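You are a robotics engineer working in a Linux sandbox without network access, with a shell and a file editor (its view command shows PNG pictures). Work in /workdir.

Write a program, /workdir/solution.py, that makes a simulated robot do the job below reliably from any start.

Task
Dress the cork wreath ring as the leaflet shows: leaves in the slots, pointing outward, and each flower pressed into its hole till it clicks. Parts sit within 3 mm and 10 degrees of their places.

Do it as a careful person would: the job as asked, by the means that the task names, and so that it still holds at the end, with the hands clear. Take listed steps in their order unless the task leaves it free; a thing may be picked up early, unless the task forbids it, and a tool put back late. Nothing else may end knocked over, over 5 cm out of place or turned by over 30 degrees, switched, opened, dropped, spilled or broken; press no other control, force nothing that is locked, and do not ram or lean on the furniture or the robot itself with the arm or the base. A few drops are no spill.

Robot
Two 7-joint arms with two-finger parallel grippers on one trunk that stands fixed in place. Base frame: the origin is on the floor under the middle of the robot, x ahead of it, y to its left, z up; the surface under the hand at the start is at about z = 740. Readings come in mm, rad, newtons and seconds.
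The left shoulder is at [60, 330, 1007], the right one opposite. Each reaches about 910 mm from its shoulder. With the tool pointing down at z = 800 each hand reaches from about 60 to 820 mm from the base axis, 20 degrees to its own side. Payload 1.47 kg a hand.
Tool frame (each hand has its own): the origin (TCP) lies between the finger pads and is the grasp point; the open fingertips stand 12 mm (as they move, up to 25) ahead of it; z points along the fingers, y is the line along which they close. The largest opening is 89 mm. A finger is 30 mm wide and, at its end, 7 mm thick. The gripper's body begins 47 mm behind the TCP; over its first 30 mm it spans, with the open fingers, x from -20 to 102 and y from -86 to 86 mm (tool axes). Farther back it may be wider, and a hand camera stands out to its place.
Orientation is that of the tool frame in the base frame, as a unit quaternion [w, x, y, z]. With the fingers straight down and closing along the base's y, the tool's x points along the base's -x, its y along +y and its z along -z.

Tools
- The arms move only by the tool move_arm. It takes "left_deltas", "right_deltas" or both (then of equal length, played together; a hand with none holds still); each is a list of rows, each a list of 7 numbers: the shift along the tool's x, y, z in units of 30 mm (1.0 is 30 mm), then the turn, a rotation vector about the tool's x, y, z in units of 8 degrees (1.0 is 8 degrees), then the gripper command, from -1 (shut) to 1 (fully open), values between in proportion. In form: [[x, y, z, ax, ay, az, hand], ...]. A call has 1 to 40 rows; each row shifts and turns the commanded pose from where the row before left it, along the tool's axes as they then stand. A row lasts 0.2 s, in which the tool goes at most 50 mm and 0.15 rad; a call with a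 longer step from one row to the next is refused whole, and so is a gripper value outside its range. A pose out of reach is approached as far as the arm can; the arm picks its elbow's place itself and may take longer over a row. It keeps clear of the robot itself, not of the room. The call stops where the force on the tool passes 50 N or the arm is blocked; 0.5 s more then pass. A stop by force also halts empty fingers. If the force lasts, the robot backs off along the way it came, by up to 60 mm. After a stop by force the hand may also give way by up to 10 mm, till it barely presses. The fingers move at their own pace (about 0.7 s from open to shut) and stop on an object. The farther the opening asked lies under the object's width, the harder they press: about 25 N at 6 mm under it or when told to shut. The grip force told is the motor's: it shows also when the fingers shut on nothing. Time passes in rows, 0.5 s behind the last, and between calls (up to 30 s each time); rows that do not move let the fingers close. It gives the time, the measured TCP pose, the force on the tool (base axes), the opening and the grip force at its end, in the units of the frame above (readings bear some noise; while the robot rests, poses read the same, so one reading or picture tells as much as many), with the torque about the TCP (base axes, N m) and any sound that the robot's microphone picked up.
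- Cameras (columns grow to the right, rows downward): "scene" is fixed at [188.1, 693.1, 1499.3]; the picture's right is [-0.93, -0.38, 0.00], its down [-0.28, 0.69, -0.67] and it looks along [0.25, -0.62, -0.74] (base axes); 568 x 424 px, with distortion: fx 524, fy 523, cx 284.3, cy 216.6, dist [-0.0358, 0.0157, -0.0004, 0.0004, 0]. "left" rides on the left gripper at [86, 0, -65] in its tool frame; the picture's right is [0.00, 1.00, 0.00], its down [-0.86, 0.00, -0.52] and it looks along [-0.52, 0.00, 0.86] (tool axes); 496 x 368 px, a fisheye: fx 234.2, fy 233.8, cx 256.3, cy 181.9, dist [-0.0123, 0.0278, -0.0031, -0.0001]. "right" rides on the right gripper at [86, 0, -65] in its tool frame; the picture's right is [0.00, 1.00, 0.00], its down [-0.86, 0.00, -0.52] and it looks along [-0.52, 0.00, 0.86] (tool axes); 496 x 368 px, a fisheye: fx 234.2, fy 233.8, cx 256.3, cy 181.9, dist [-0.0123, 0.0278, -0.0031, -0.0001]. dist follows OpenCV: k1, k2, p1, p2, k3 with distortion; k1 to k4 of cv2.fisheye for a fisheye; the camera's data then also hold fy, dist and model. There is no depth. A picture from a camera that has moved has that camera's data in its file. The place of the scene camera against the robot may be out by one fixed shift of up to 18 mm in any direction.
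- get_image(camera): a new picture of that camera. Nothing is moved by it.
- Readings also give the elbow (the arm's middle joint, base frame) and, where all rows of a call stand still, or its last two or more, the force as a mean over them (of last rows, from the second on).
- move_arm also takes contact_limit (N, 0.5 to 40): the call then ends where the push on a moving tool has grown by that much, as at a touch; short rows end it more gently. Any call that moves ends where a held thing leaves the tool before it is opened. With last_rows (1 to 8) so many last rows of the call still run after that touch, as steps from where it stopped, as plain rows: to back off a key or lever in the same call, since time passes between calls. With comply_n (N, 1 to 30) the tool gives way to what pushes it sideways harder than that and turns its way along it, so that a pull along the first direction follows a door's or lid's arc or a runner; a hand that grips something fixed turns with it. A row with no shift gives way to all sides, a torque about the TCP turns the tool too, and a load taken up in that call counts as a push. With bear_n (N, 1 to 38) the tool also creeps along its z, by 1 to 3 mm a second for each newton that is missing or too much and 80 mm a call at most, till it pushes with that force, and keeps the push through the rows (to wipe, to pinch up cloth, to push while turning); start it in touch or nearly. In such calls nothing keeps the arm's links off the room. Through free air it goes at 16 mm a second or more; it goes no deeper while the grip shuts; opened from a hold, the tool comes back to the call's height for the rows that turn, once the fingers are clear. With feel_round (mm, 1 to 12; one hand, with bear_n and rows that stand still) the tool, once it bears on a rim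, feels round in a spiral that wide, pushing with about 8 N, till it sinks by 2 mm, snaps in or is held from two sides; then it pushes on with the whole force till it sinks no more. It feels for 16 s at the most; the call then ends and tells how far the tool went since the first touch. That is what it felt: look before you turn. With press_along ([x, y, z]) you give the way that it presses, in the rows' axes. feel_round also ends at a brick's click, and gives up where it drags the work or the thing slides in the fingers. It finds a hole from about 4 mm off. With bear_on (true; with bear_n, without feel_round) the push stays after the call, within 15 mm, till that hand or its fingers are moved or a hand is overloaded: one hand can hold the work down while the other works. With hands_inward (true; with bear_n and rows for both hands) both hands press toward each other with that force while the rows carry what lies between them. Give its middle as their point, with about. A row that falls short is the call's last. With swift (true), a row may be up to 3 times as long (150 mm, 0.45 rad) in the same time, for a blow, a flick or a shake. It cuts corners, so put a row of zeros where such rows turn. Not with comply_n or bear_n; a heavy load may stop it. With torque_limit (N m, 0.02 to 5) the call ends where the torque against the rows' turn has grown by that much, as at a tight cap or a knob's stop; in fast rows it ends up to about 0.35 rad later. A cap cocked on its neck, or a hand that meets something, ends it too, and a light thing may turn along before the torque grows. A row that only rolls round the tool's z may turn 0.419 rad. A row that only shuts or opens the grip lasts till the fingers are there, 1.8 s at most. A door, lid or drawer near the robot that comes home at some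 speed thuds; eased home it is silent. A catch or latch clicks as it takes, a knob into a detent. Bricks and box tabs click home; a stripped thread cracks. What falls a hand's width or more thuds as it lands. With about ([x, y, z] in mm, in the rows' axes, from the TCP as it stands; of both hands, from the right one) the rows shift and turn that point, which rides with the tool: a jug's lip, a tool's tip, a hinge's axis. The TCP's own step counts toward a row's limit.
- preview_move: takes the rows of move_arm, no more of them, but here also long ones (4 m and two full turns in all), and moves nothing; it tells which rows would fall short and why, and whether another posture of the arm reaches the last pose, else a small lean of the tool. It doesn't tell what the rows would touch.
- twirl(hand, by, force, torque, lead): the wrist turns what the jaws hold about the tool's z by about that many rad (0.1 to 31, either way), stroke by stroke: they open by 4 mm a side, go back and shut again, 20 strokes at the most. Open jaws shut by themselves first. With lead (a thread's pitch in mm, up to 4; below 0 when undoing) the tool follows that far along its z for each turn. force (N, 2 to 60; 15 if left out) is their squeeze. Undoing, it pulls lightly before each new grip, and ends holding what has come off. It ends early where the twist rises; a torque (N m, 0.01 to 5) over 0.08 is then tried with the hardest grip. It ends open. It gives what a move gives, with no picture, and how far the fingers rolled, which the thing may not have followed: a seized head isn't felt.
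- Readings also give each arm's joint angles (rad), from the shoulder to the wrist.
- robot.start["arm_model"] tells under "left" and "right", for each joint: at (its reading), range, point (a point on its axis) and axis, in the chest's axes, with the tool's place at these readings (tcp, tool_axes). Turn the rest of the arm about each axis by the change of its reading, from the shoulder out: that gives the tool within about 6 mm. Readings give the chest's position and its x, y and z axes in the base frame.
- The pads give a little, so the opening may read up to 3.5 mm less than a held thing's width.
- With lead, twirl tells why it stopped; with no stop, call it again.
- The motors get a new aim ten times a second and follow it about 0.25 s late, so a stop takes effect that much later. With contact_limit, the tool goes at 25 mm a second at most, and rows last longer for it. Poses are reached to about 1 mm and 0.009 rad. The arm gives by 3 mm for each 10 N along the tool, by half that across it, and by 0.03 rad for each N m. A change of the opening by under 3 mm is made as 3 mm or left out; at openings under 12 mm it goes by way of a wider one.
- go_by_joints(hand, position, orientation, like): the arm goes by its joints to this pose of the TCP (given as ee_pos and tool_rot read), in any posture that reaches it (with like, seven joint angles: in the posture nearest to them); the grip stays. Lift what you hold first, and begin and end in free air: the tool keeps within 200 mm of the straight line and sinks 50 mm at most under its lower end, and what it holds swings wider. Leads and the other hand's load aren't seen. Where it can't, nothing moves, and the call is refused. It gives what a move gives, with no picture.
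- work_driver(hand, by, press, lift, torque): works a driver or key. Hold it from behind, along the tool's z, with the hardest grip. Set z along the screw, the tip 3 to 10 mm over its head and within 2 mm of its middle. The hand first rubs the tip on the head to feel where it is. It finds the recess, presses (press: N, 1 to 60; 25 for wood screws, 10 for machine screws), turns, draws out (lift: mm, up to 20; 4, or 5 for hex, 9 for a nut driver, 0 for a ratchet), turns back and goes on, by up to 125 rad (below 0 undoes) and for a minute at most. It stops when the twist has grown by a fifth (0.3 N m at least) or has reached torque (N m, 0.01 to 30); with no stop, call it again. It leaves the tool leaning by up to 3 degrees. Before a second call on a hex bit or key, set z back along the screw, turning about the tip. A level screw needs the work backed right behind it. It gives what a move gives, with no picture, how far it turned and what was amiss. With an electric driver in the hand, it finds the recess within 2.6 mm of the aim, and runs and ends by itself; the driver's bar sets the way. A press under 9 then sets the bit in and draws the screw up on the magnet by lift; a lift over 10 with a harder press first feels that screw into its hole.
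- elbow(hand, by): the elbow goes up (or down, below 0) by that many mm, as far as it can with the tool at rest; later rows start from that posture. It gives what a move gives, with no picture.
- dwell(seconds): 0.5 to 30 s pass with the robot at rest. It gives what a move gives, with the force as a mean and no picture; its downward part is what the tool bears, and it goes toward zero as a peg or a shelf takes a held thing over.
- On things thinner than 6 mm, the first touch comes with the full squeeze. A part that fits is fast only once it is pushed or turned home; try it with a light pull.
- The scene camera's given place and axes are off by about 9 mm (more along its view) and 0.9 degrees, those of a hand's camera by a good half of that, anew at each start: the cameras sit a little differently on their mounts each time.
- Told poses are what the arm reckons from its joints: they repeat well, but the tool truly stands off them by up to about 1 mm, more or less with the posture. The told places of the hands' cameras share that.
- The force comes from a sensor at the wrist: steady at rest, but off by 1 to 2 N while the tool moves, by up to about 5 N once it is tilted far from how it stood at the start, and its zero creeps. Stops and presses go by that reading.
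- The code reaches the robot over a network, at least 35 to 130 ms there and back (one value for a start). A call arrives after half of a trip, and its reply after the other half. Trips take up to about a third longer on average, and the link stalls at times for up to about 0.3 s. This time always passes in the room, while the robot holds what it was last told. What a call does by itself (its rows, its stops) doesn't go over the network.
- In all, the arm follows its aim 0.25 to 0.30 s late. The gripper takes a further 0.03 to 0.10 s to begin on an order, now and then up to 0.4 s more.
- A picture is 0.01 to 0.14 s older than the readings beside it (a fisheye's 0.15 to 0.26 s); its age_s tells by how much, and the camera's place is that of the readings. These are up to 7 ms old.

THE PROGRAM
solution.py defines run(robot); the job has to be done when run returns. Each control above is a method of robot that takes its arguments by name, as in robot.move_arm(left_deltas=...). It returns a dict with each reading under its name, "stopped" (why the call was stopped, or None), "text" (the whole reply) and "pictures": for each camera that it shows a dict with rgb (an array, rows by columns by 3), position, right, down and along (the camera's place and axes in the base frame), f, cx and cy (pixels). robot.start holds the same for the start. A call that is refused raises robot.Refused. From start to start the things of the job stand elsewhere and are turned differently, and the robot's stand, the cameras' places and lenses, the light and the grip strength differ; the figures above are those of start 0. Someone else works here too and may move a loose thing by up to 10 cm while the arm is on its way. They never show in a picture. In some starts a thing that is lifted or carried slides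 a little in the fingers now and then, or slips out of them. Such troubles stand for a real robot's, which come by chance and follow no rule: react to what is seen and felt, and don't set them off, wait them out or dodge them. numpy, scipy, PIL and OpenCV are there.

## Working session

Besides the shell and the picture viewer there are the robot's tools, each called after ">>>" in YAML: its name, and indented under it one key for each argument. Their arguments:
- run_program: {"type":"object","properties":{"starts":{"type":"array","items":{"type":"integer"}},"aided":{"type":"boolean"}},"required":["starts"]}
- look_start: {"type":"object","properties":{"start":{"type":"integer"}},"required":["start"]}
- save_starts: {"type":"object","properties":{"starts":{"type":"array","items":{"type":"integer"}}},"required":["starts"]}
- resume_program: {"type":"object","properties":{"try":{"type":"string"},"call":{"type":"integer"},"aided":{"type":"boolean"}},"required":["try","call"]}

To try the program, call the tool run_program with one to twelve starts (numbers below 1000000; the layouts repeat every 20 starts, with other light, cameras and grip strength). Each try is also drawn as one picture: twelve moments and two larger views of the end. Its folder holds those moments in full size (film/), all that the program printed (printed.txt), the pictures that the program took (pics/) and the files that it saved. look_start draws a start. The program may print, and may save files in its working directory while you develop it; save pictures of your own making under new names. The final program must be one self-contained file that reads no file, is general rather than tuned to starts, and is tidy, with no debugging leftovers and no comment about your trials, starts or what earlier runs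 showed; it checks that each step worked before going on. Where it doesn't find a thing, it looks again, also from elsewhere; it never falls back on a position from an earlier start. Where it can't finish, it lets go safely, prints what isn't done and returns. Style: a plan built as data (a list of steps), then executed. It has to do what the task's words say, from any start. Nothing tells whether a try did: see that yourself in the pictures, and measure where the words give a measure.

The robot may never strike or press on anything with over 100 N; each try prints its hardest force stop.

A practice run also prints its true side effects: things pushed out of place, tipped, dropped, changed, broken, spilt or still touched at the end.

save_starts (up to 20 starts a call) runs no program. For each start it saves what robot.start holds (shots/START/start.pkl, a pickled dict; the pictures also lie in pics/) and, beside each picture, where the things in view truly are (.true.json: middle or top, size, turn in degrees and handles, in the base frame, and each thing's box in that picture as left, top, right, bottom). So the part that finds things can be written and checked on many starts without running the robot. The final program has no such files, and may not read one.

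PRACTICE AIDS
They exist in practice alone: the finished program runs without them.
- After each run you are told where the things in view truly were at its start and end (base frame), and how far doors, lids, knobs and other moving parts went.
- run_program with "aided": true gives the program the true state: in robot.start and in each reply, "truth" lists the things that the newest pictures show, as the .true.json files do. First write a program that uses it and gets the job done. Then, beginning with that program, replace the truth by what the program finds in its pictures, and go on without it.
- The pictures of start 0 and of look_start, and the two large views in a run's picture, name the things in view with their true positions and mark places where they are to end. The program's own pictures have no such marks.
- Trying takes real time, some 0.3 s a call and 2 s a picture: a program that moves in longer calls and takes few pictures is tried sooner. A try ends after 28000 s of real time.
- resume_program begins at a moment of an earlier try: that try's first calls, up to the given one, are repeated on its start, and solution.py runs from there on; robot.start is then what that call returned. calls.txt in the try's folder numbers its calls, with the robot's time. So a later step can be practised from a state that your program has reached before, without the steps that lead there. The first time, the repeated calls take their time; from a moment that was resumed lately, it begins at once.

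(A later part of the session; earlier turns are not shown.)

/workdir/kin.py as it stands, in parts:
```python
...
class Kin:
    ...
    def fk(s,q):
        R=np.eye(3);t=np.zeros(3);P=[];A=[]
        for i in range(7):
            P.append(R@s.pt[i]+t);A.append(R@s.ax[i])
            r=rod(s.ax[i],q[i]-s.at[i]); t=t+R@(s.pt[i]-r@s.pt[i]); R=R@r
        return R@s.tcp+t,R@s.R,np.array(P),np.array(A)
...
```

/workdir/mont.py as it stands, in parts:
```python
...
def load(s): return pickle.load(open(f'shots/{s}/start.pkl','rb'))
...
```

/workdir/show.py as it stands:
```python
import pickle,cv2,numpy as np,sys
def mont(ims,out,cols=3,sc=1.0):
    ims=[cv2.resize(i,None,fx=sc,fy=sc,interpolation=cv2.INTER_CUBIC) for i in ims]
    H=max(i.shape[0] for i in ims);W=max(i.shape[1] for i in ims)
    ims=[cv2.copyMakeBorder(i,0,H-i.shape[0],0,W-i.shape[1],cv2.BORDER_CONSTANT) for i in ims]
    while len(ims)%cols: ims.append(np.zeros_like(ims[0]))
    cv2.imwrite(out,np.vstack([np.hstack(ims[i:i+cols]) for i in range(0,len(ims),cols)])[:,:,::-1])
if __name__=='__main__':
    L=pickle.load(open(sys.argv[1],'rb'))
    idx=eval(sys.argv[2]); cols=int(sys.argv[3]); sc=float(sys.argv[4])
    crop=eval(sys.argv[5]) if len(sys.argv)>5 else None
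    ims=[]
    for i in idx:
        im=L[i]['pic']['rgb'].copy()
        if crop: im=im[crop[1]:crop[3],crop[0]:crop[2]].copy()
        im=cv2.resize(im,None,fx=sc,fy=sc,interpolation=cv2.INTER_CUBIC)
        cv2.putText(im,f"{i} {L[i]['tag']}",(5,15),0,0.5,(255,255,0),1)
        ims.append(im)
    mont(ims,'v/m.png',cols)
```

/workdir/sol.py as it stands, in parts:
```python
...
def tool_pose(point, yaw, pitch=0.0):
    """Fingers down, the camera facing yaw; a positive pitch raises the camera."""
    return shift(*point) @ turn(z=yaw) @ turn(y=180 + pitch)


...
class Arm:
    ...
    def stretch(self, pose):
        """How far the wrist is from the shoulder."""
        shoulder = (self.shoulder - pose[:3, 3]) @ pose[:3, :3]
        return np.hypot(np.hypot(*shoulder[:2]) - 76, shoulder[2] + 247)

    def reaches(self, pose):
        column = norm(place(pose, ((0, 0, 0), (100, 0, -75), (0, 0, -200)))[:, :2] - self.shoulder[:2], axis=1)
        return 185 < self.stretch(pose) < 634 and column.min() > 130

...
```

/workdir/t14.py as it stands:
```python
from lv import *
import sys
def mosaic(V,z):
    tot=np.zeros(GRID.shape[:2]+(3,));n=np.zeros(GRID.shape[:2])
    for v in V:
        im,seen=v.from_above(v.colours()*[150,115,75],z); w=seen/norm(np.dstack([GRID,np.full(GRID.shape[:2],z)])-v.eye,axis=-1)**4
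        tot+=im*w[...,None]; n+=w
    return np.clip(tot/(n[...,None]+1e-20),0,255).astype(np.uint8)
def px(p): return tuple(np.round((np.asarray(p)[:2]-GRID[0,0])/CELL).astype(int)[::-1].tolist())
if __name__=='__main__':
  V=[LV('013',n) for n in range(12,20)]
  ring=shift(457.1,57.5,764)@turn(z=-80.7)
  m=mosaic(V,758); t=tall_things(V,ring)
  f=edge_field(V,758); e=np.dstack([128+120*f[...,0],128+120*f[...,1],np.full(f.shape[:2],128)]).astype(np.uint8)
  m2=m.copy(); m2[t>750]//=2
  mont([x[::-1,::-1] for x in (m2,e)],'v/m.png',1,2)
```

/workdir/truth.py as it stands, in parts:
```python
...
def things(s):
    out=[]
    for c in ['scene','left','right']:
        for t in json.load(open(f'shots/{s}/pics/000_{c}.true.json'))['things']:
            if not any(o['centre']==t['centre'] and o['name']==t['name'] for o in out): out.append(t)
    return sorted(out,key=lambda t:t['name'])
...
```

```bash
cd /workdir; for s in 8 0; do echo == $s; grep -v -E "push|held|try|check|still|grip" runs/015_start$s/log.txt | cut -c1-230 | awk '!/ring|board/' | head -60; done
```

```text
== 8
31s p5 calib left [0.3 2.2 0.6 -0.6 0.3 0.3 0.0] 0.16 (17 16 16 16 16) [457.1 56.7] -80.52
57s p11 calib right [0.1 2.7 9.0 -0.2 0.4 0.1 0.0] 0.12 (17 17 16 16 16) [457.1 57.9] -80.58
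93s p19 loose ((l [498.0 320.0] 0) (l [438.0 320.0] 0) (l [315.0 322.0] 0) (l [318.0 430.0] 0) (l [500.0 428.0] 0) (l [440.0 428.0] 0) (l [368.0 515.0] 0) (l [510.0 520.0] 0) (r [358.0 -358.0] 0) (r [348.0 -152.0] 0) (r [492.0 -24
108s p22 part leaf [498.0 348.5 758.2] 0.79 -0.01 -91.71 0.98 (0.75 [0.4 -0.0 -91.7])
155s p28 part leaf [438.1 349.9 757.6] 0.69 0.01 -91.00 0.99 (0.92 [-0.3 0.0 -91.0])
204s p34 part leaf [317.6 352.3 757.7] 0.94 -0.01 -91.13 0.99 (3.03 [-0.6 0.0 -91.1])
262s p41 part leaf [319.7 459.6 757.2] 0.83 0.01 -90.70 0.98 (1.76 [-0.7 0.0 -90.7])
310s p47 part leaf [499.9 455.7 757.6] 0.96 -0.01 -91.21 0.98 (0.86 [-0.6 0.0 -91.2])
369s p54 part leaf [438.7 457.0 756.9] 0.48 0.01 -90.78 0.99 (0.85 [-0.2 0.0 -90.8])
424s p61 part leaf [337.0 530.3 752.3] 17.71 -0.06 -20.39 0.99 (0.62 [6.0 16.2 -20.4])
487s p69 part leaf [482.7 524.5 752.6] 18.92 -0.08 -3.00 0.99 (0.76 [1.0 18.4 -3.0])
558s p79 part rose [348.6 -153.1 758.4] 0.03 0.00 -101.15 0.97 (0.01 [-9.0 15.6 -150.0])
602s p85 part rose [491.8 -241.9 758.2] 0.04 -0.00 48.03 0.98 (0.35 [15.6 9.0 120.0])
649s p91 part rose [358.4 -356.5 754.2] 0.04 0.00 -105.62 0.97 (0.02 [0.0 18.0 180.0])
700s p100 part poppy [498.2 -167.3 757.9] 0.06 0.00 -44.23 0.97 (0.03 [-4.6 17.3 -165.0])
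744s p106 part poppy [484.8 -316.6 758.2] 0.04 -0.00 54.68 0.97 (0.01 [0.0 18.0 180.0])
778s p109 none [245.0 -302.5 774.0]
791s p112 none [575.0 625.0 774.0]
799s p115 none [622.5 650.0 774.0]
799s p115 TROUBLE put no poppy could be taken
846s p124 loose ((p [245.0 -302.0] 0) (p [575.0 625.0] 2) (p [622.0 650.0] 2) (d [520.0 -408.0] 0) (d [418.0 -235.0] 0) (d [422.0 -160.0] 0))
846s p124 none [245.0 -302.5 774.0]
865s p127 none [575.0 625.0 774.0]
873s p130 none [622.5 650.0 774.0]
873s p130 TROUBLE put no poppy could be taken
919s p139 loose ((p [245.0 -302.0] 0) (p [575.0 625.0] 2) (p [622.0 650.0] 2) (d [520.0 -408.0] 0) (d [418.0 -235.0] 0) (d [425.0 -160.0] 0))
919s p139 none [245.0 -302.5 774.0]
935s p142 none [575.0 625.0 774.0]
945s p145 none [622.5 650.0 774.0]
945s p145 TROUBLE put no poppy could be taken
991s p154 loose ((p [248.0 -302.0] 0) (p [575.0 628.0] 2) (p [625.0 650.0] 2) (d [520.0 -408.0] 0) (d [418.0 -235.0] 0) (d [422.0 -160.0] 0))
991s p154 none [247.5 -302.5 774.0]
1007s p157 none [575.0 627.5 774.0]
1017s p160 none [625.0 650.0 774.0]
1017s p160 TROUBLE put no poppy could be taken
1027s p163 TROUBLE put no poppy could be taken
1072s p172 loose ((p [245.0 -302.0] 0) (p [575.0 628.0] 2) (p [622.0 650.0] 2) (d [520.0 -408.0] 0) (d [418.0 -235.0] 0) (d [425.0 -160.0] 0))
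1072s p172 none [245.0 -302.5 774.0]
1089s p175 none [575.0 627.5 774.0]
1097s p178 none [622.5 650.0 774.0]
1097s p178 TROUBLE put no poppy could be taken
1141s p187 loose ((p [248.0 -302.0] 0) (p [575.0 628.0] 2) (p [622.0 648.0] 2) (d [520.0 -408.0] 0) (d [418.0 -235.0] 0) (d [425.0 -160.0] 0))
1141s p187 none [247.5 -302.5 774.0]
1162s p190 none [575.0 627.5 774.0]
1172s p193 none [622.5 647.5 774.0]
1172s p193 TROUBLE put no poppy could be taken
1220s p202 loose ((p [245.0 -302.0] 0) (p [578.0 628.0] 2) (p [622.0 650.0] 2) (d [520.0 -408.0] 0) (d [418.0 -235.0] 0) (d [422.0 -160.0] 0))
1220s p202 none [245.0 -302.5 774.0]
1240s p205 none [577.5 627.5 774.0]
1250s p208 none [622.5 650.0 774.0]
1250s p208 TROUBLE put no poppy could be taken
1261s p211 part dahlia [416.1 -234.4 758.2] 0.01 -0.00 47.49 0.95 (0.22 [-15.6 9.0 -120.0])
1308s p217 part dahlia [423.4 -159.0 757.9] 0.01 -0.00 87.55 0.95 (0.02 [-9.0 15.6 -150.0])
1354s p223 part dahlia [518.6 -406.6 753.9] 0.01 0.00 -71.60 0.94 (0.18 [12.7 12.7 135.0])
1398s p229 TROUBLE put no poppy could be taken
1442s p238 loose ((p [245.0 -302.0] 0) (p [575.0 625.0] 2) (p [635.0 660.0] 2))
1451s p238 none [245.0 -302.5 774.0]
1460s p241 none [575.0 625.0 774.0]
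1470s p244 none [635.0 660.0 774.0]
1470s p244 TROUBLE put no poppy could be taken
== 0
32s p5 calib left [-3.7 -1.8 -9.1 0.1 -0.2 -0.2 0.0] 0.11 (17 14 13 15 14) [404.5 -28.3] -109.26
59s p11 calib right [1.6 2.4 8.8 -0.1 0.3 -0.4 0.0] 0.12 (17 17 15 17 15) [406.1 -28.4] -109.13
98s p19 loose ((l [518.0 402.0] 0) (l [435.0 348.0] 0) (l [372.0 240.0] 0) (l [312.0 348.0] 0) (l [292.0 218.0] 0) (l [435.0 240.0] 0) (l [505.0 232.0] 0) (l [562.0 262.0] 0) (r [275.0 -360.0] 0) (r [480.0 -350.0] 0) (r [270.0 -25
111s p22 part leaf [434.2 375.8 757.5] 1.08 0.01 -90.21 0.98 (0.91 [-0.8 0.0 -90.2])
172s p29 part leaf [374.0 268.7 757.6] 0.21 0.00 -90.50 0.98 (1.19 [-0.1 0.0 -90.5])
220s p35 part leaf [314.4 375.5 757.3] 0.90 -0.00 -90.29 0.99 (2.99 [-0.9 0.0 -90.3])
279s p42 part leaf [433.9 269.2 757.2] 0.96 0.01 -90.24 0.98 (0.99 [-0.5 0.0 -90.2])
330s p48 part leaf [534.4 235.2 758.2] 0.58 0.01 -176.58 0.94 None
340s p51 part leaf [507.0 431.1 752.5] 0.51 -0.01 -69.35 0.99 (0.48 [-0.2 -0.1 -69.4])
411s p59 part leaf [274.1 237.9 757.0] 0.89 -0.01 -46.24 0.99 (4.74 [9.6 9.2 -46.2])
462s p65 part leaf [566.7 290.8 753.7] 171.59 -0.03 -89.98 0.90 None
472s p68 part leaf [533.7 234.2 757.7] 0.58 -0.01 -176.46 1.00 (3.57 [0.0 -0.2 -176.5])
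536s p76 part leaf [566.7 291.0 754.0] 170.74 -0.04 -90.35 0.92 None
550s p77 REFUSED it found no way there; nothing moved [430.0 13.1 940.1] [-90.0 -0.0 -90.0]
566s p78 pass (-0.23 0.26 0.45 2.43 1.70 1.38 0.45) (-0.79 0.30 0.85 2.46 1.50 1.36 -2.66) 2.90 
572s p79 passed [0.3 -0.2 -0.1] 14.00 [2.1 1.1 0.4] [0.7 -0.8 0.0] 
578s p79 REFUSED it found no way there; nothing moved [315.9 -54.7 870.0] [-0.0 0.0 -163.3]
617s p87 part rose [480.3 -350.1 758.3] 0.05 -0.00 25.18 0.98 (0.24 [-12.7 12.7 -135.0])
650s p90 none [275.0 -360.0 774.0]
650s p90 none [270.0 -257.5 774.0]
650s p90 TROUBLE put no rose could be taken
697s p99 loose ((r [275.0 -360.0] 0) (r [270.0 -258.0] 0) (p [480.0 -428.0] 0) (p [542.0 -250.0] 0) (p [262.0 -530.0] 0) (p [580.0 530.0] 2) (p [628.0 545.0] 2) (p [282.0 -495.0] 0) (d [405.0 -350.0] 0) (d [405.0 -275.0] 0) (d [38
706s p99 none [275.0 -360.0 774.0]
706s p99 none [270.0 -257.5 774.0]
706s p99 TROUBLE put no rose could be taken
749s p108 loose ((r [272.0 -362.0] 0) (r [270.0 -258.0] 0) (p [480.0 -430.0] 0) (p [542.0 -250.0] 0) (p [262.0 -530.0] 0) (p [578.0 528.0] 2) (p [630.0 545.0] 2) (p [282.0 -495.0] 0) (d [405.0 -275.0] 0) (d [405.0 -350.0] 0) (d [3
760s p108 none [272.5 -362.5 774.0]
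760s p108 none [270.0 -257.5 774.0]
760s p108 TROUBLE put no rose could be taken
802s p117 loose ((r [275.0 -360.0] 0) (r [270.0 -258.0] 0) (p [480.0 -428.0] 0) (p [542.0 -250.0] 0) (p [262.0 -530.0] 0) (p [630.0 548.0] 2) (p [578.0 528.0] 2) (p [282.0 -495.0] 0) (d [405.0 -275.0] 0) (d [405.0 -350.0] 0) (d [3
811s p117 none [275.0 -360.0 774.0]
811s p117 none [270.0 -257.5 774.0]
811s p117 TROUBLE put no rose could be taken
811s p117 TROUBLE put no rose could be taken
855s p126 loose ((r [275.0 -360.0] 0) (r [270.0 -258.0] 0) (p [480.0 -430.0] 0) (p [542.0 -250.0] 0) (p [262.0 -530.0] 0) (p [578.0 525.0] 2) (p [630.0 548.0] 2) (p [282.0 -495.0] 0) (d [405.0 -275.0] 0) (d [405.0 -350.0] 0) (d [3
863s p126 none [275.0 -360.0 774.0]
863s p126 none [270.0 -257.5 774.0]
863s p126 TROUBLE put no rose could be taken
907s p135 loose ((r [275.0 -360.0] 0) (r [270.0 -258.0] 0) (p [482.0 -430.0] 0) (p [542.0 -250.0] 0) (p [262.0 -530.0] 0) (p [578.0 525.0] 2) (p [630.0 548.0] 2) (p [282.0 -495.0] 0) (d [405.0 -350.0] 0) (d [405.0 -275.0] 0) (d [3
915s p135 none [275.0 -360.0 774.0]
915s p135 none [270.0 -257.5 774.0]
915s p135 TROUBLE put no rose could be taken
961s p144 loose ((r [275.0 -360.0] 0) (r [270.0 -258.0] 0) (p [480.0 -430.0] 0) (p [542.0 -250.0] 0) (p [262.0 -530.0] 0) (p [578.0 525.0] 2) (p [630.0 548.0] 2) (p [282.0 -495.0] 0) (d [405.0 -350.0] 0) (d [405.0 -275.0] 0) (d [3
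969s p144 none [275.0 -360.0 774.0]
969s p144 none [270.0 -257.5 774.0]
969s p144 TROUBLE put no rose could be taken
978s p147 TROUBLE put no rose could be taken
1022s p156 loose ((r [275.0 -360.0] 0) (r [270.0 -258.0] 0) (p [480.0 -430.0] 0) (p [542.0 -250.0] 0) (p [262.0 -530.0] 0) (p [578.0 525.0] 2) (p [630.0 545.0] 2) (p [282.0 -495.0] 0) (d [405.0 -350.0] 0) (d [405.0 -275.0] 0) (d [
1030s p156 none [275.0 -360.0 774.0]
1030s p156 none [270.0 -257.5 774.0]
1030s p156 TROUBLE put no rose could be taken
1074s p165 loose ((r [275.0 -360.0] 0) (r [270.0 -258.0] 0) (p [480.0 -430.0] 0) (p [542.0 -250.0] 0) (p [262.0 -530.0] 0) (p [578.0 525.0] 2) (p [628.0 545.0] 2) (p [282.0 -495.0] 0) (d [405.0 -275.0] 0) (d [405.0 -350.0] 0) (d [
1083s p165 none [275.0 -360.0 774.0]
1083s p165 none [270.0 -257.5 774.0]
1083s p165 TROUBLE put no rose could be taken
1127s p174 loose ((r [275.0 -360.0] 0) (r [270.0 -258.0] 0) (p [480.0 -430.0] 0) (p [542.0 -250.0] 0) (p [262.0 -530.0] 0) (p [575.0 525.0] 2) (p [630.0 545.0] 2) (p [282.0 -495.0] 0) (d [405.0 -275.0] 0) (d [388.0 -512.0] 0) (d [
1135s p174 none [275.0 -360.0 774.0]
1135s p174 none [270.0 -257.5 774.0]
1135s p174 TROUBLE put no rose could be taken
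1135s p174 TROUBLE put no rose could be taken
```

View /workdir/runs/015_start15/film.png

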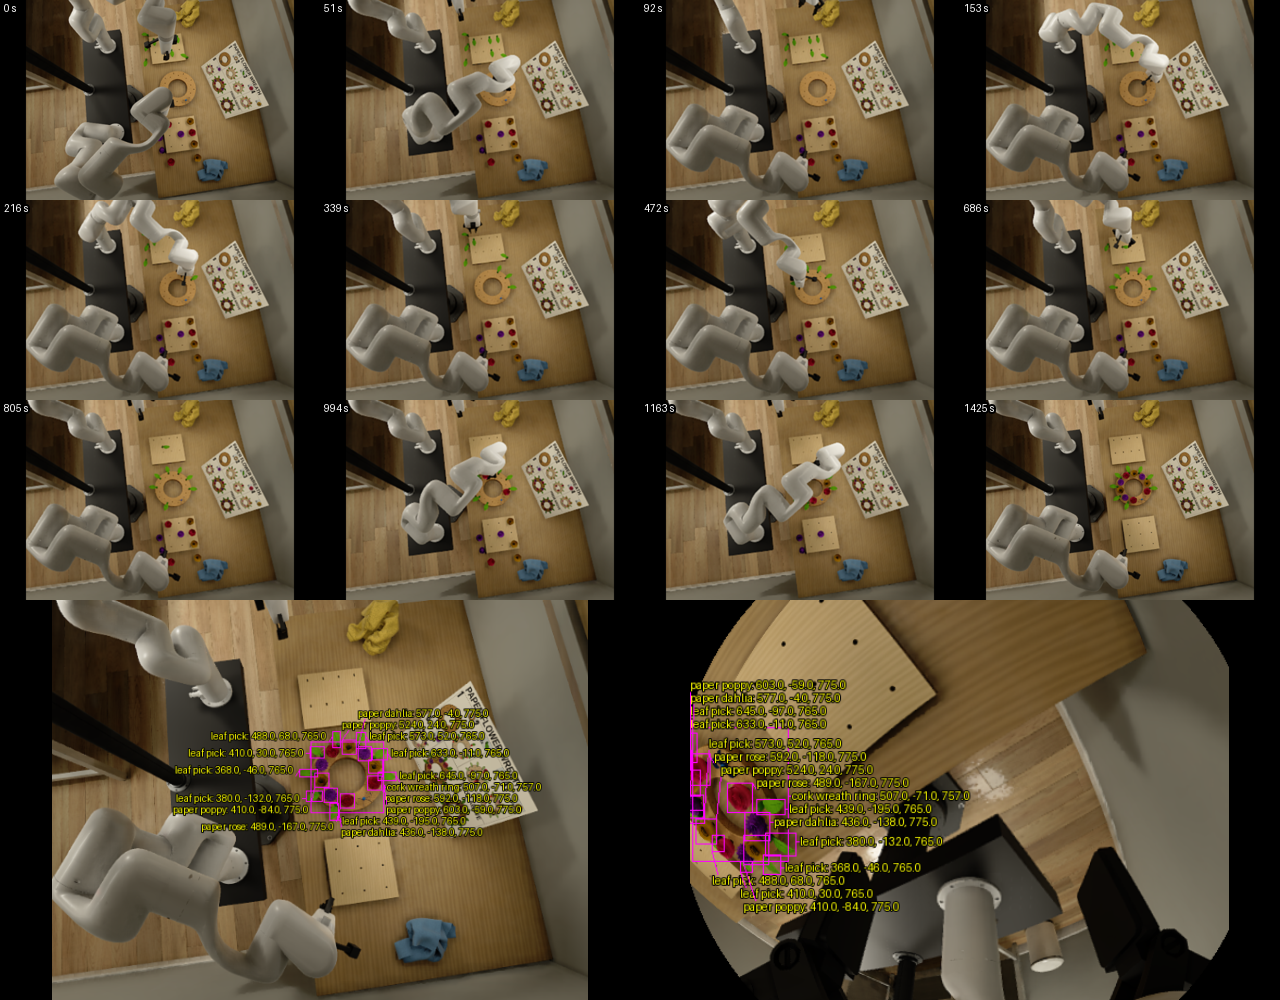

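```bash
cd /workdir && cat runs/015_start15/stops.txt | grep -v -i "contact\|touch" | cut -c1-250 | head -20; cat runs/015_start15/log.txt | cut -c1-260 | awk '{t=$1+0} t>90 && t<900' | grep -v -E "  push|held|still" | head -120
```

```text
144s stopped in row 21 (left hand): the force on the tool changed by as much as was asked; the commanded pose now lies on the row's line, as far along as the tool got | []
146s stopped in row 9 (left hand): the force on the tool changed by as much as was asked; the commanded pose now lies on the row's line, as far along as the tool got | []
148s stopped in row 7 (left hand): the force on the tool changed by as much as was asked; the commanded pose now lies on the row's line, as far along as the tool got | []
157s stopped in row 17 (left hand): the force on the tool changed by as much as was asked; the commanded pose now lies on the row's line, as far along as the tool got | []
162s stopped in row 10 (left hand): the force on the tool changed by as much as was asked; the commanded pose now lies on the row's line, as far along as the tool got | []
164s stopped in row 5 (left hand): the force on the tool changed by as much as was asked; the commanded pose now lies on the row's line, as far along as the tool got | []
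166s stopped in row 7 (left hand): the force on the tool changed by as much as was asked; the commanded pose now lies on the row's line, as far along as the tool got | []
211s stopped in row 20 (left hand): the force on the tool changed by as much as was asked; the commanded pose now lies on the row's line, as far along as the tool got | []
213s stopped in row 6 (left hand): the force on the tool changed by as much as was asked; the commanded pose now lies on the row's line, as far along as the tool got | []
222s stopped in row 19 (left hand): the force on the tool changed by as much as was asked; the commanded pose now lies on the row's line, as far along as the tool got | []
224s stopped in row 7 (left hand): the force on the tool changed by as much as was asked; the commanded pose now lies on the row's line, as far along as the tool got | []
236s stopped in row 31 (left hand): the force on the tool changed by as much as was asked; the commanded pose now lies on the row's line, as far along as the tool got | []
311s stopped in row 18 (left hand): the force on the tool changed by as much as was asked; the commanded pose now lies on the row's line, as far along as the tool got | []
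313s stopped in row 9 (left hand): the force on the tool changed by as much as was asked; the commanded pose now lies on the row's line, as far along as the tool got | []
361s stopped in row 22 (left hand): the force on the tool changed by as much as was asked; the commanded pose now lies on the row's line, as far along as the tool got | []
403s stopped in row 18 (left hand): the force on the tool changed by as much as was asked; the commanded pose now lies on the row's line, as far along as the tool got | []
405s stopped in row 5 (left hand): the force on the tool changed by as much as was asked; the commanded pose now lies on the row's line, as far along as the tool got | []
414s stopped in row 18 (left hand): the force on the tool changed by as much as was asked; the commanded pose now lies on the row's line, as far along as the tool got | []
416s stopped in row 6 (left hand): the force on the tool changed by as much as was asked; the commanded pose now lies on the row's line, as far along as the tool got | []
425s stopped in row 21 (left hand): the force on the tool changed by as much as was asked; the commanded pose now lies on the row's line, as far along as the tool got | []
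98s p19 board [505.0 240.0] 0.00 0.82
98s p19 board [507.5 -397.5] 0.00 0.79
98s p19 loose ((l [535.0 298.0] 0) (l [535.0 190.0] 0) (l [595.0 298.0] 0) (l [415.0 298.0] 0) (l [622.0 162.0] 0) (l [358.0 268.0] 0) (l [358.0 378.0] 0) (l [340.0 155.0] 0) (r [412.0 -568.0] 0) (r [430.0 -322.0] 0) (r [582.0 -400.0] 0) (p [582.0 -478.0] 0) (
112s p22 part leaf [535.0 325.9 757.6] 0.79 -0.01 -90.24 1.00 (0.95 [-0.6 0.0 -90.2])
126s p23 grip 14.00 [0.2 -0.2 -0.2] [0.4 0.2 0.1]
138s p24 try slot 2 0
151s p25 try slot 2 1
169s p26 check [1.6 0.0 -0.0] [0.0 0.0 -0.3] 0.99
179s p29 part leaf [534.8 218.7 757.5] 0.72 -0.01 -90.08 1.00 (1.01 [-0.6 0.0 -90.1])
193s p30 grip 14.00 [0.4 0.2 -0.2] [0.7 -0.0 0.3]
205s p31 try slot 3 0
216s p32 try slot 3 1
227s p33 try slot 3 2
239s p34 check [0.4 0.9 -0.0] [0.0 -0.0 -1.3] 0.98
248s p37 part leaf [594.7 326.0 757.5] 0.59 0.00 -90.19 1.00 (0.95 [-0.6 0.0 -90.2])
264s p37 drag [-35.7 14.5] [-56.4 22.8] [1.1 -1.0 0.6]
270s p38 ring [501.6 -62.9] -64.24
280s p41 part leaf [594.6 326.0 757.3] 0.33 0.00 -90.28 1.00 (0.95 [-0.3 0.0 -90.3])
293s p42 grip 14.00 [0.1 0.3 -0.3] [0.1 0.3 -0.1]
305s p43 try slot 1 0
321s p44 check [-1.1 -0.2 0.0] [0.0 -0.0 -0.4] 0.99
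332s p47 part leaf [414.8 326.0 757.6] 0.72 -0.01 -90.12 1.00 (0.95 [-0.6 0.0 -90.1])
345s p48 grip 14.00 [0.2 -0.2 -0.3] [0.5 -0.1 -0.2]
355s p49 try slot 4 0
370s p50 check [-0.2 0.1 0.0] [0.0 -0.0 0.4] 0.99
379s p53 part leaf [643.8 146.7 752.6] 0.83 0.01 146.05 0.99 (3.71 [4.3 6.4 146.0])
389s p54 grip 14.00 [-0.2 0.0 -0.2] [0.1 -0.3 0.6]
397s p55 try slot 5 0
408s p56 try slot 5 1
419s p57 try slot 5 2
433s p58 check [0.8 0.2 -0.0] [-0.0 0.0 0.1] 0.99
444s p61 part leaf [367.4 294.6 752.4] 17.59 -0.00 -122.40 1.00 None
454s p64 part leaf [375.1 369.1 753.2] 17.48 0.01 149.55 1.00 (3.23 [-8.9 -15.1 149.5])
465s p65 grip 14.00 [0.1 -0.2 -0.7] [0.4 0.1 -0.3]
475s p66 try slot 6 0
486s p67 try slot 6 1
500s p68 check [1.3 0.3 0.0] [-0.0 -0.0 1.0] 0.98
510s p71 part leaf [336.7 177.1 753.9] 171.40 -0.03 -109.16 0.92 None
520s p74 part leaf [367.4 294.7 752.7] 17.27 -0.00 -122.21 1.00 None
530s p77 part leaf [337.0 177.8 754.2] 171.58 -0.03 -108.92 0.93 None
541s p80 part leaf [367.4 294.7 752.5] 17.17 0.00 -122.17 1.00 None
551s p83 part leaf [337.0 177.8 754.0] 171.98 -0.03 -108.76 0.93 None
561s p84 grip 2.80 [0.9 -0.5 1.0] [0.0 0.1 0.2]
568s p84 TROUBLE put the left arm did not get through: stopped (left hand): the force on the tool passed its limit at 50 N (the readings are from after the stop); the comm
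578s p84 laid [492.5 250.0 762.3] 172.00 -180.00 -0.38
589s p85 ring [501.1 -76.4] -64.36
627s p93 board [502.5 235.0] 0.00 0.83
627s p93 board [507.5 -397.5] 0.00 0.76
627s p93 loose ((l [358.0 268.0] 0) (l [498.0 250.0] 0) (r [412.0 -568.0] 0) (r [430.0 -322.0] 0) (r [582.0 -400.0] 0) (p [582.0 -475.0] 0) (p [582.0 -322.0] 0) (p [595.0 -572.0] 0) (p [678.0 480.0] 2) (p [732.0 498.0] 2) (p [772.0 540.0] 2) (d [508.0 -398.0] 
645s p96 part leaf [471.0 251.1 771.9] 172.68 -0.01 0.11 0.94 None
655s p99 part leaf [367.4 294.7 752.5] 17.54 0.00 -122.31 1.00 None
668s p102 part leaf [471.3 251.7 772.1] 172.28 -0.00 0.40 0.93 None
679s p105 part leaf [369.0 294.7 753.4] 18.95 0.06 -122.03 0.99 None
689s p108 part leaf [472.0 251.7 772.6] 171.80 -0.01 0.21 0.91 None
699s p111 part leaf [368.8 294.7 753.7] 18.24 0.00 -122.47 0.99 (5.61 [5.3 -3.3 -122.5])
713s p112 grip 14.00 [0.5 0.3 -0.4] [0.2 -0.1 -0.2]
723s p113 try slot 8 0
735s p114 try slot 8 1
749s p115 check [1.9 -0.1 0.0] [0.0 -0.0 -0.9] 1.00
749s p115 TROUBLE put no leaf could be taken
760s p116 ring [500.9 -76.2] -64.50
797s p124 board [502.5 237.5] 0.00 0.82
797s p124 board [507.5 -397.5] 0.00 0.76
797s p124 loose ((l [498.0 250.0] 0) (r [415.0 -568.0] 0) (r [430.0 -322.0] 0) (r [582.0 -400.0] 0) (p [582.0 -478.0] 0) (p [582.0 -322.0] 0) (p [592.0 -572.0] 0) (p [678.0 480.0] 2) (p [772.0 542.0] 2) (p [732.0 498.0] 2) (d [505.0 -398.0] 0) (d [362.0 -402.0
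817s p127 part leaf [470.9 251.2 771.7] 172.76 -0.01 -0.06 0.94 None
828s p128 grip 2.80 [0.4 -0.7 1.3] [-0.7 0.2 0.7]
831s p128 REFUSED it found no way there; nothing moved [500.9 -10.1 939.3] [-90.0 -0.0 -90.0]
845s p129 pass (0.10 0.42 0.14 2.17 1.74 1.41 0.54) (-0.32 0.38 0.31 2.22 1.49 1.49 -2.58) 2.80 
851s p130 passed [-0.2 -1.6 0.6] 14.00 [2.4 -0.2 -0.7] [0.2 -0.3 -1.9] 
857s p130 REFUSED it found no way there; nothing moved [418.6 -115.5 870.0] [-0.0 0.0 -154.5]
866s p131 try slot 7 0
873s p132 try slot 7 1
885s p133 check [0.1 -0.3 0.0] [-0.0 -0.0 0.2] 1.00
890s p134 ring [502.9 -74.3] -64.30
```

```bash
cd /workdir && ls runs/015_start15 runs/015_start15/film; awk '{print}' runs/015_start15/calls.txt | grep -n -E " 5[56][0-9]\.[0-9]| 57[0-9]\.[0-9]" | cut -c1-400 | head -30; grep -E "^5[567]" runs/015_start15/stops.txt | cut -c1-400; grep -E "^56[0-9]s" runs/015_start15/log.txt
```

```text
runs/015_start15:
calls.txt
film
film.png
log.txt
pics
printed.txt
solution.py
stops.txt
views

runs/015_start15/film:
00_0s.png
01_51s.png
02_92s.png
03_153s.png
04_216s.png
05_339s.png
06_472s.png
07_686s.png
08_805s.png
09_994s.png
10_1163s.png
11_1425s.png
351:351 550.0 s go_by_joints
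352:352 551.2 s move_arm
353:353 551.3 s get_image
354:354 554.2 s move_arm
355:355 555.4 s go_by_joints
356:356 556.8 s move_arm
357:357 556.9 s get_image
358:358 559.8 s move_arm
359:359 561.0 s move_arm
360:360 562.6 s move_arm
361:361 564.0 s move_arm
362:362 567.7 s go_by_joints
363:363 569.3 s move_arm
364:364 572.1 s go_by_joints
365:365 573.5 s move_arm
366:366 577.9 s move_arm
367:367 579.0 s move_arm
568s stopped (left hand): the force on the tool passed its limit at 50 N (the readings are from after the stop); the commanded pose is now the measured one | ['stops so far: 1, the hardest at 50 N']
578s stopped in row 19 (left hand): the force on the tool changed by as much as was asked; the commanded pose now lies on the row's line, as far along as the tool got | ['stops so far: 1, the hardest at 50 N']
561s p84 grip 2.80 [0.9 -0.5 1.0] [0.0 0.1 0.2]
568s p84 TROUBLE put the left arm did not get through: stopped (left hand): the force on the tool passed its limit at 50 N (the readings are from after the stop); the comm
```

```bash
cd /workdir && grep -E "push|held|try|check|grip|part" runs/015_start2/log.txt | cut -c1-150 | head -150
```

```text
112s p22 part leaf [404.9 399.9 758.1] 0.29 0.00 -85.97 0.99 (0.81 [0.3 0.0 -86.0])
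125s p23 grip 14.10 [0.2 0.8 0.7] [0.1 0.3 0.1]
137s p24 held [2.1 -0.6 -0.0] [-0.0 -0.0 -0.5]
137s p24 try slot 8 0
146s p24   push 3 [0.2 0.1 -13.1] [0.6 0.8 1.3] False
149s p25 check [0.3 0.1 0.0] [0.0 -0.0 -0.3] 0.99
161s p28 part leaf [584.3 412.8 757.6] 0.37 -0.00 -85.88 0.99 (0.92 [0.3 0.0 -85.9])
174s p29 grip 14.10 [0.1 0.6 0.7] [0.1 0.2 -0.0]
186s p30 held [3.9 -0.1 0.2] [-0.0 -2.0 -1.0]
186s p30 try slot 7 0
192s p30   push 3 [0.5 0.3 -2.4] [1.2 0.7 1.2] False
195s p30   push 6 [-1.1 -0.1 -9.4] [0.2 0.8 2.4] False
198s p30   push 5 [0.2 -0.4 -13.4] [1.3 0.6 5.6] False
201s p31 check [0.1 -0.3 0.0] [0.0 -0.0 -0.7] 0.99
213s p34 part leaf [524.7 408.0 758.0] 0.50 -0.01 -86.12 0.99 (0.92 [-0.2 -0.0 -86.1])
227s p35 grip 14.10 [0.2 0.9 0.9] [0.5 0.1 -0.3]
236s p36 held [2.2 0.4 0.1] [-0.1 -1.0 -8.0]
236s p36 try slot 6 0
245s p36   push 3 [0.4 0.2 -12.9] [0.7 0.8 1.0] False
248s p37 check [0.5 0.1 0.0] [0.0 -0.0 -0.5] 0.99
258s p40 part leaf [398.1 505.7 757.2] 0.30 -0.01 -85.93 0.99 (0.83 [0.0 0.0 -85.9])
269s p41 grip 14.10 [0.3 1.0 1.2] [0.3 0.3 -0.1]
278s p42 held [0.6 -0.7 0.3] [-0.0 -2.0 -0.5]
278s p42 try slot 1 0
284s p42   push 3 [-0.3 -0.2 -0.9] [0.5 1.0 1.0] False
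285s p42   push 6 [-0.2 -0.2 -1.3] [0.2 0.7 0.7] False
288s p43 held [-1.3 -0.1 -0.0] [-0.0 -0.0 -0.5]
288s p43 try slot 1 1
294s p43   push 3 [-0.5 0.5 -1.4] [0.3 1.2 0.8] False
297s p43   push 6 [-0.5 0.4 -9.7] [-0.5 2.9 1.6] False
300s p43   push 5 [-0.3 0.1 -12.6] [0.2 1.2 0.6] False
302s p44 check [0.5 0.6 0.0] [-0.0 -0.0 -1.2] 0.98
313s p47 part leaf [464.2 403.6 757.5] 0.24 -0.00 -86.37 0.99 (0.91 [0.1 0.0 -86.4])
325s p48 grip 14.10 [0.7 1.0 0.9] [-0.1 -0.3 -0.4]
334s p49 held [1.3 0.5 0.1] [-0.1 -1.0 -7.5]
334s p49 try slot 5 0
340s p49   push 3 [0.7 0.1 -3.0] [1.2 0.0 0.8] False
343s p49   push 6 [-0.6 -0.2 -9.5] [0.1 0.8 2.8] False
346s p49   push 5 [0.4 0.0 -13.6] [-0.4 0.3 6.2] False
349s p50 check [1.1 0.4 0.0] [0.0 -0.0 -3.3] 0.99
362s p53 part leaf [518.1 514.0 757.4] 0.06 -0.00 -85.79 0.99 (0.86 [0.1 0.0 -85.8])
373s p54 grip 14.30 [0.3 0.7 0.8] [0.1 0.0 -0.1]
381s p55 held [-0.2 -0.0 0.2] [0.0 -2.0 -0.0]
381s p55 try slot 2 0
387s p55   push 3 [0.4 0.3 -2.1] [0.5 0.9 0.8] False
389s p55   push 6 [-0.2 -0.0 -2.8] [0.0 1.0 0.8] False
392s p55   push 6 [-0.3 -0.3 -11.3] [-1.6 0.2 1.2] False
394s p55   push 5 [-0.4 -0.0 -13.2] [0.2 0.8 1.1] False
397s p56 check [-0.0 -0.1 0.0] [-0.0 -0.0 -1.2] 0.99
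410s p59 part leaf [577.2 518.2 757.9] 0.27 -0.00 -86.23 0.99 (0.86 [-0.2 -0.0 -86.2])
421s p60 grip 14.10 [0.5 0.9 0.8] [-0.4 0.1 -0.1]
429s p61 held [0.4 0.8 0.1] [-0.1 -1.0 -11.5]
429s p61 try slot 4 0
437s p61   push 3 [-0.1 -0.2 -9.4] [0.6 -0.2 0.1] False
440s p61   push 5 [-0.0 0.5 -13.4] [0.6 1.0 3.5] False
443s p62 check [-0.2 0.5 0.0] [0.0 -0.0 0.3] 1.00
456s p65 part leaf [647.9 539.1 752.2] 17.70 0.01 23.81 0.99 (2.40 [-4.3 9.8 23.8])
470s p66 grip 14.10 [0.9 0.8 0.7] [0.4 0.2 0.5]
483s p67 held [1.0 0.8 0.0] [-0.0 -0.0 1.0]
483s p67 try slot 3 0
489s p67   push 3 [0.8 0.3 -1.8] [0.4 0.6 1.0] False
491s p67   push 6 [1.0 0.7 -2.7] [0.6 1.0 0.9] False
493s p67   push 6 [1.0 0.6 -2.7] [0.0 0.0 1.1] False
496s p68 held [-3.4 -0.1 0.0] [-0.0 -0.0 0.5]
496s p68 try slot 3 1
504s p68   push 3 [-0.3 0.3 -11.9] [0.9 1.2 1.0] False
506s p68   push 5 [-0.3 0.2 -11.9] [0.8 1.1 1.1] False
508s p68   push 8 [-0.3 0.2 -11.9] [0.5 1.2 1.5] False
511s p69 check [2.1 0.1 0.0] [-0.0 -0.0 -0.5] 0.99
536s p75 part rose [594.0 -171.3 758.0] 0.00 0.00 -83.40 0.97 (0.01 [-4.7 17.4 -165.0])
576s p79 part rose [594.3 -170.8 758.5] 0.05 -0.00 88.16 0.97 (0.01 [-4.6 17.3 -165.0])
586s p80 grip 44.40 [-0.2 -0.2 0.4] [0.2 -0.5 0.2]
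596s p81 held [1.0 -0.1 0.0] [0.0 1.0 -0.0]
596s p81 try hole 9 0
602s p81   push 3 [-0.7 -0.1 -1.1] [-0.2 -0.7 0.7] False
604s p81   push 6 [-0.1 -0.6 -2.5] [0.0 -1.2 0.6] False
605s p81   push 6 [-0.0 -0.5 -2.7] [-0.1 -1.3 1.1] False
608s p82 held [-4.1 0.5 -0.0] [0.0 0.0 -0.0]
608s p82 try hole 9 1
613s p82   push 3 [-0.6 0.5 2.9] [-0.2 -0.4 0.9] False
616s p83 held [3.1 -0.1 0.0] [0.0 0.0 -0.0]
616s p83 try hole 9 2
625s p83   push 3 [-0.8 -0.3 -12.6] [-0.1 -1.3 1.4] False
627s p83   push 8 [-0.3 -0.2 -13.9] [-0.1 -1.6 1.1] True
629s p84 check [1.3 -0.4 0.0] [0.0 -0.0 0.0] 0.94
643s p87 part rose [405.1 -350.3 753.7] 0.02 0.00 -63.40 0.97 (0.02 [0.0 18.0 180.0])
653s p88 grip 43.60 [0.0 -0.1 0.6] [0.2 -0.2 -0.0]
663s p89 held [1.1 -1.3 -0.0] [0.0 2.0 -0.0]
663s p89 try hole 1 0
670s p89   push 3 [0.3 -0.2 -3.3] [0.2 0.1 0.1] False
673s p89   push 6 [-0.5 -0.6 -11.4] [0.9 0.2 0.7] False
675s p89   push 8 [0.3 -0.6 -14.1] [0.9 0.5 1.0] True
678s p90 check [0.8 0.3 0.0] [-0.0 -0.0 -0.0] 0.98
689s p93 part rose [369.2 -96.0 754.2] 0.04 -0.00 52.24 0.97 (0.04 [-9.0 15.6 -150.0])
700s p94 grip 44.90 [0.2 -0.2 0.8] [-0.2 -0.3 0.3]
709s p95 held [0.5 -1.7 0.0] [0.0 0.0 -0.0]
709s p95 try hole 5 0
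718s p95   push 3 [1.0 -0.5 -12.7] [0.5 0.1 2.1] False
720s p95   push 8 [1.0 -0.4 -14.4] [0.1 0.0 6.0] True
723s p96 check [2.0 1.4 0.0] [0.0 0.0 -0.0] 0.92
744s p102 part poppy [522.5 -250.3 757.5] 0.03 -0.00 136.29 0.98 (0.20 [9.0 15.6 150.0])
756s p103 grip 44.90 [0.0 -0.2 0.9] [0.1 -0.0 0.5]
766s p104 held [1.2 -1.1 0.0] [0.0 2.0 0.0]
766s p104 try hole 7 0
772s p104   push 3 [0.5 0.1 -2.7] [0.1 1.1 1.6] False
775s p104   push 6 [-0.7 -0.0 -11.5] [-0.1 0.5 0.3] False
778s p104   push 8 [-0.3 -0.4 -14.1] [-0.9 -0.1 4.5] False
779s p104   push 13 [-0.2 -0.2 -14.6] [-2.3 0.0 8.5] True
783s p105 check [-1.5 0.3 0.0] [0.0 -0.0 -0.0] 0.92
796s p108 part poppy [511.0 -357.9 754.0] 0.02 -0.00 32.44 0.97 (0.02 [0.0 18.0 180.0])
807s p109 grip 44.00 [-0.1 0.2 0.6] [0.2 0.2 -0.1]
816s p110 held [0.9 0.4 0.0] [-0.0 2.0 0.0]
816s p110 try hole 2 0
822s p110   push 3 [-0.7 0.1 -1.3] [0.2 -0.6 0.8] False
825s p110   push 6 [-0.3 0.5 -10.0] [0.2 -0.9 0.6] False
828s p110   push 8 [-0.5 0.4 -14.1] [0.1 -2.0 1.2] True
831s p111 check [-0.7 -0.3 0.0] [-0.0 -0.0 0.0] 0.94
844s p114 part poppy [399.4 -258.1 753.6] 0.08 0.00 -79.14 0.96 (0.01 [-4.6 17.3 -165.0])
854s p115 grip 43.60 [0.2 0.0 1.1] [-0.0 -0.1 -0.2]
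863s p116 held [-0.7 -0.9 0.0] [0.0 2.0 -0.0]
863s p116 try hole 4 0
870s p116   push 3 [-0.1 0.1 -2.1] [-0.2 1.0 0.5] False
872s p116   push 6 [-1.5 0.2 -3.8] [0.2 -0.1 0.3] False
875s p116   push 6 [-0.7 0.1 -11.8] [-0.5 0.5 0.1] False
877s p116   push 8 [-0.9 -0.1 -14.4] [-0.3 0.9 0.8] True
880s p117 check [-1.0 1.0 0.0] [0.0 -0.0 -0.0] 0.93
899s p123 part dahlia [519.0 -174.9 757.8] 0.02 0.00 -157.98 0.95 (0.20 [-15.6 9.0 -120.0])
909s p124 grip 44.40 [0.4 0.1 0.5] [-0.5 -0.1 -0.4]
919s p125 held [-0.7 -0.7 0.0] [-0.0 2.0 -0.0]
919s p125 try hole 8 0
925s p125   push 3 [0.0 -0.4 -2.7] [-0.3 1.4 0.6] False
928s p125   push 6 [-0.8 -0.2 -10.7] [-0.7 1.6 0.1] False
931s p125   push 8 [-0.4 -0.4 -14.5] [-2.8 0.3 5.3] True
934s p126 check [1.1 -0.1 0.0] [-0.0 0.0 -0.0] 0.87
946s p129 part dahlia [515.8 -99.1 758.0] 0.00 -0.00 175.24 0.95 (0.16 [-15.6 9.0 -120.0])
957s p130 grip 43.60 [0.4 -0.1 0.8] [-0.2 0.1 -0.2]
965s p131 held [0.2 0.5 0.0] [0.0 2.0 0.0]
965s p131 try hole 6 0
971s p131   push 3 [-0.4 0.4 -2.1] [-0.6 -0.7 0.8] False
974s p131   push 6 [-0.5 0.2 -10.6] [0.5 0.0 0.8] False
977s p131   push 8 [-0.8 0.2 -13.8] [-0.6 -0.7 1.2] True
980s p132 check [0.4 1.0 0.0] [-0.0 0.0 -0.0] 0.89
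991s p135 part dahlia [443.6 -178.5 757.8] 0.02 0.00 -169.93 0.95 (0.03 [-4.7 17.4 -165.0])
1001s p136 grip 44.40 [0.2 0.1 0.3] [0.0 -0.1 0.2]
1010s p137 held [-0.4 0.2 -0.0] [-0.0 1.0 -0.0]
1010s p137 try hole 3 0
1015s p137   push 3 [-0.8 -0.1 -0.9] [0.6 -0.5 1.1] False
1017s p137   push 6 [-0.5 -0.5 -1.9] [0.7 -0.6 0.3] False
1020s p137   push 6 [-1.1 0.1 -10.2] [0.7 -0.7 0.6] False
1023s p137   push 8 [-0.8 0.2 -14.3] [-1.0 -2.3 5.7] True
```

```bash
cd /workdir && cat t16.py | head -60; cat truth.py; cat kin.py; cat off.py
```

```text
from t14 import *
LENS=pickle.load(open('lens.pkl','rb'))
S=[[LV('013',n) for n in range(12,20)]]
for s in (1,3,13,17,7):
    L=pickle.load(open(f'runs/008_start{s}/log.pkl','rb')); S.append([mk(l,LENS[s,l['cam']]) for l in L if 'survey' in l['tag']])
ims=[]
def ratio(v):
    r,g,b=cv2.split(blur(v.colours(),1.5)); return np.clip(np.log((b+.03)/(np.sqrt(r*g)+.03)),-1,1)
for V in S:
    m=share(V,ratio,750); ims.append(cv2.applyColorMap(np.clip(128+m*170,0,255).astype(np.uint8),cv2.COLORMAP_JET)[::-1,::-1,::-1])
mont(ims,'v/m.png',2,1)
import json,glob
def things(s):
    out=[]
    for c in ['scene','left','right']:
        for t in json.load(open(f'shots/{s}/pics/000_{c}.true.json'))['things']:
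            if not any(o['centre']==t['centre'] and o['name']==t['name'] for o in out): out.append(t)
    return sorted(out,key=lambda t:t['name'])
if __name__=='__main__':
  for s in range(20):
    print('---',s)
    for t in things(s): print('  ',t['name'],t['centre'],t['size'],t['yaw'],t['tilt'],t['foot_top_z'],{k:v for k,v in t.items() if k not in('name','centre','size','yaw','tilt','foot_top_z','box')} or '')
import numpy as np
from scipy.spatial.transform import Rotation as Rot
def rod(a,t):
    K=np.array([[0,-a[2],a[1]],[a[2],0,-a[0]],[-a[1],a[0],0]]); return np.eye(3)+np.sin(t)*K+(1-np.cos(t))*K@K
class Kin:
    def __init__(s,start,h):
        m=start['arm_model'][h]; C=np.array(start['chest axes']).T; c=np.array(start['chest position'])
        s.at=np.array(m['at']); s.lim=np.array(m['range']); s.pt=np.array(m['point'])@C.T+c
        s.ax=np.array(m['axis'])@C.T; s.ax/=np.linalg.norm(s.ax,axis=1)[:,None]
        s.tcp=C@m['tcp']+c; s.R=C@np.array(m['tool_axes']).T
    def fk(s,q):
        R=np.eye(3);t=np.zeros(3);P=[];A=[]
        for i in range(7):
            P.append(R@s.pt[i]+t);A.append(R@s.ax[i])
            r=rod(s.ax[i],q[i]-s.at[i]); t=t+R@(s.pt[i]-r@s.pt[i]); R=R@r
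        return R@s.tcp+t,R@s.R,np.array(P),np.array(A)
    def ik(s,p,R,q0,it=60):
        q=np.array(q0,float)
        for k in range(it):
            pp,RR,P,A=s.fk(q)
            e=np.r_[(p-pp)/300,Rot.from_matrix(R@RR.T).as_rotvec()]
            if np.linalg.norm(e)<1e-3: return q,True
            J=np.vstack([np.cross(A,pp-P).T/300,A.T])
            d=J.T@np.linalg.solve(J@J.T+1e-3*np.eye(6),e)
            d*=min(1,0.3/np.abs(d).max())
            q=np.clip(q+d,s.lim[:,0]+.03,s.lim[:,1]-.03)
        return q,False
import pickle,json,time
from sol import *
from lib0 import q2R
from show import mont
from truth import things
np.set_printoptions(precision=2,suppress=True,linewidth=170)
def mk(l,lens=np.zeros(7)):
    h=l['cam']; T=shift(*l['state'][h+'_ee_pos']); T[:3,:3]=q2R(l['state'][h+'_tool_rot'])
    return View(l['pic'],T,l['state'][h+'_opening'],lens)
COL=np.array([[0,0,0],[0,255,0],[255,0,0],[255,255,0],[200,0,255],[0,120,255],[0,0,0],[0,0,0],[0,0,0],[120,120,255]],np.uint8)
def over(v): return np.where(v.labels[...,None]>0,COL[v.labels]//2+v.rgb//2,v.rgb)
```

```bash
cd /workdir && cat > t17.py <<'EOF'
from off import *
from kin import Kin
st=pickle.load(open('shots/0/start.pkl','rb'))
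class R: start=st
arm=Arm(R,'right'); K=Kin(st,'right'); print(arm.shoulder, K.lim.T)
def ik(goal):
    bearing, twist = arm.bearing(goal[:3, 3]), np.clip(arm.twist(goal) - 180, -170, 170)
    like = np.radians([-arm.sign * bearing, 0, 0, 115, 0, 70, arm.sign * twist])
    return K.ik(goal[:3,3],goal[:3,:3],like)
rng=np.random.default_rng(0); out=[]
for k in range(200):
    a=tool_pose((rng.uniform(250,620),rng.uniform(-550,-100),870),rng.uniform(0,360),rng.choice([-18,36]))
    b=tool_pose((rng.uniform(320,600),rng.uniform(-150,200),870),rng.uniform(0,360),-18)
    if not(arm.reaches(a) and arm.reaches(b)): continue
    (qa,oa),(qb,ob)=ik(a),ik(b)
    if not(oa and ob): print('noik',a[:3,3],arm.stretch(a),oa,ob); continue
    zs=[K.fk(qa+t*(qb-qa))[0][2] for t in np.linspace(0,1,21)]
    out.append((min(zs)-870,max(zs)-870))
out=np.array(out); print(len(out),np.percentile(out[:,0],[0,5,25,50]),np.percentile(out[:,1],[50,95,100]))
P=np.array([t['centre'][:2] for s in range(20) for t in things(s) if 'paper' in t['name']]); d=norm(P-arm.shoulder[:2],axis=1); print(np.sort(d)[:15],np.sort(d)[-8:])
P=np.array([t['centre'][:2] for s in range(20) for t in things(s) if 'leaf' in t['name']]); d=norm(P-arm.shoulder[:2]*(1,-1),axis=1); print(np.sort(d)[:15],np.sort(d)[-8:])
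EOF
python3 t17.py
```

```text
[  60.13 -329.88 1006.9 ] [[-3.05 -2.02 -3.05 -0.05 -3.05 -1.66 -3.05]
 [ 3.05  2.06  3.05  3.16  3.05  3.11  3.05]]
noik [ 438.96 -395.07  870.  ] 479.0892332181519 False True
noik [ 529.7  -354.05  870.  ] 330.24131653576006 False True
noik [ 380.86 -544.64  870.  ] 480.4393925941684 False True
noik [ 372.43 -393.66  870.  ] 416.41125489023284 False True
163 [-26.02 -14.4   -5.32  -0.23] [ 0.25 30.06 61.46]
[197.46 199.32 217.96 224.68 235.84 243.06 245.93 247.15 247.82 255.88 258.89 261.87 263.18 263.72 265.35] [587.49 590.54 591.63 593.36 596.88 612.31 629.41 650.12]
[237.87 240.92 242.45 247.47 252.42 253.43 254.37 255.66 257.88 257.92 259.59 269.66 279.95 293.98 298.01] [591.29 591.29 593.89 594.   618.88 633.91 648.04 660.61]
```

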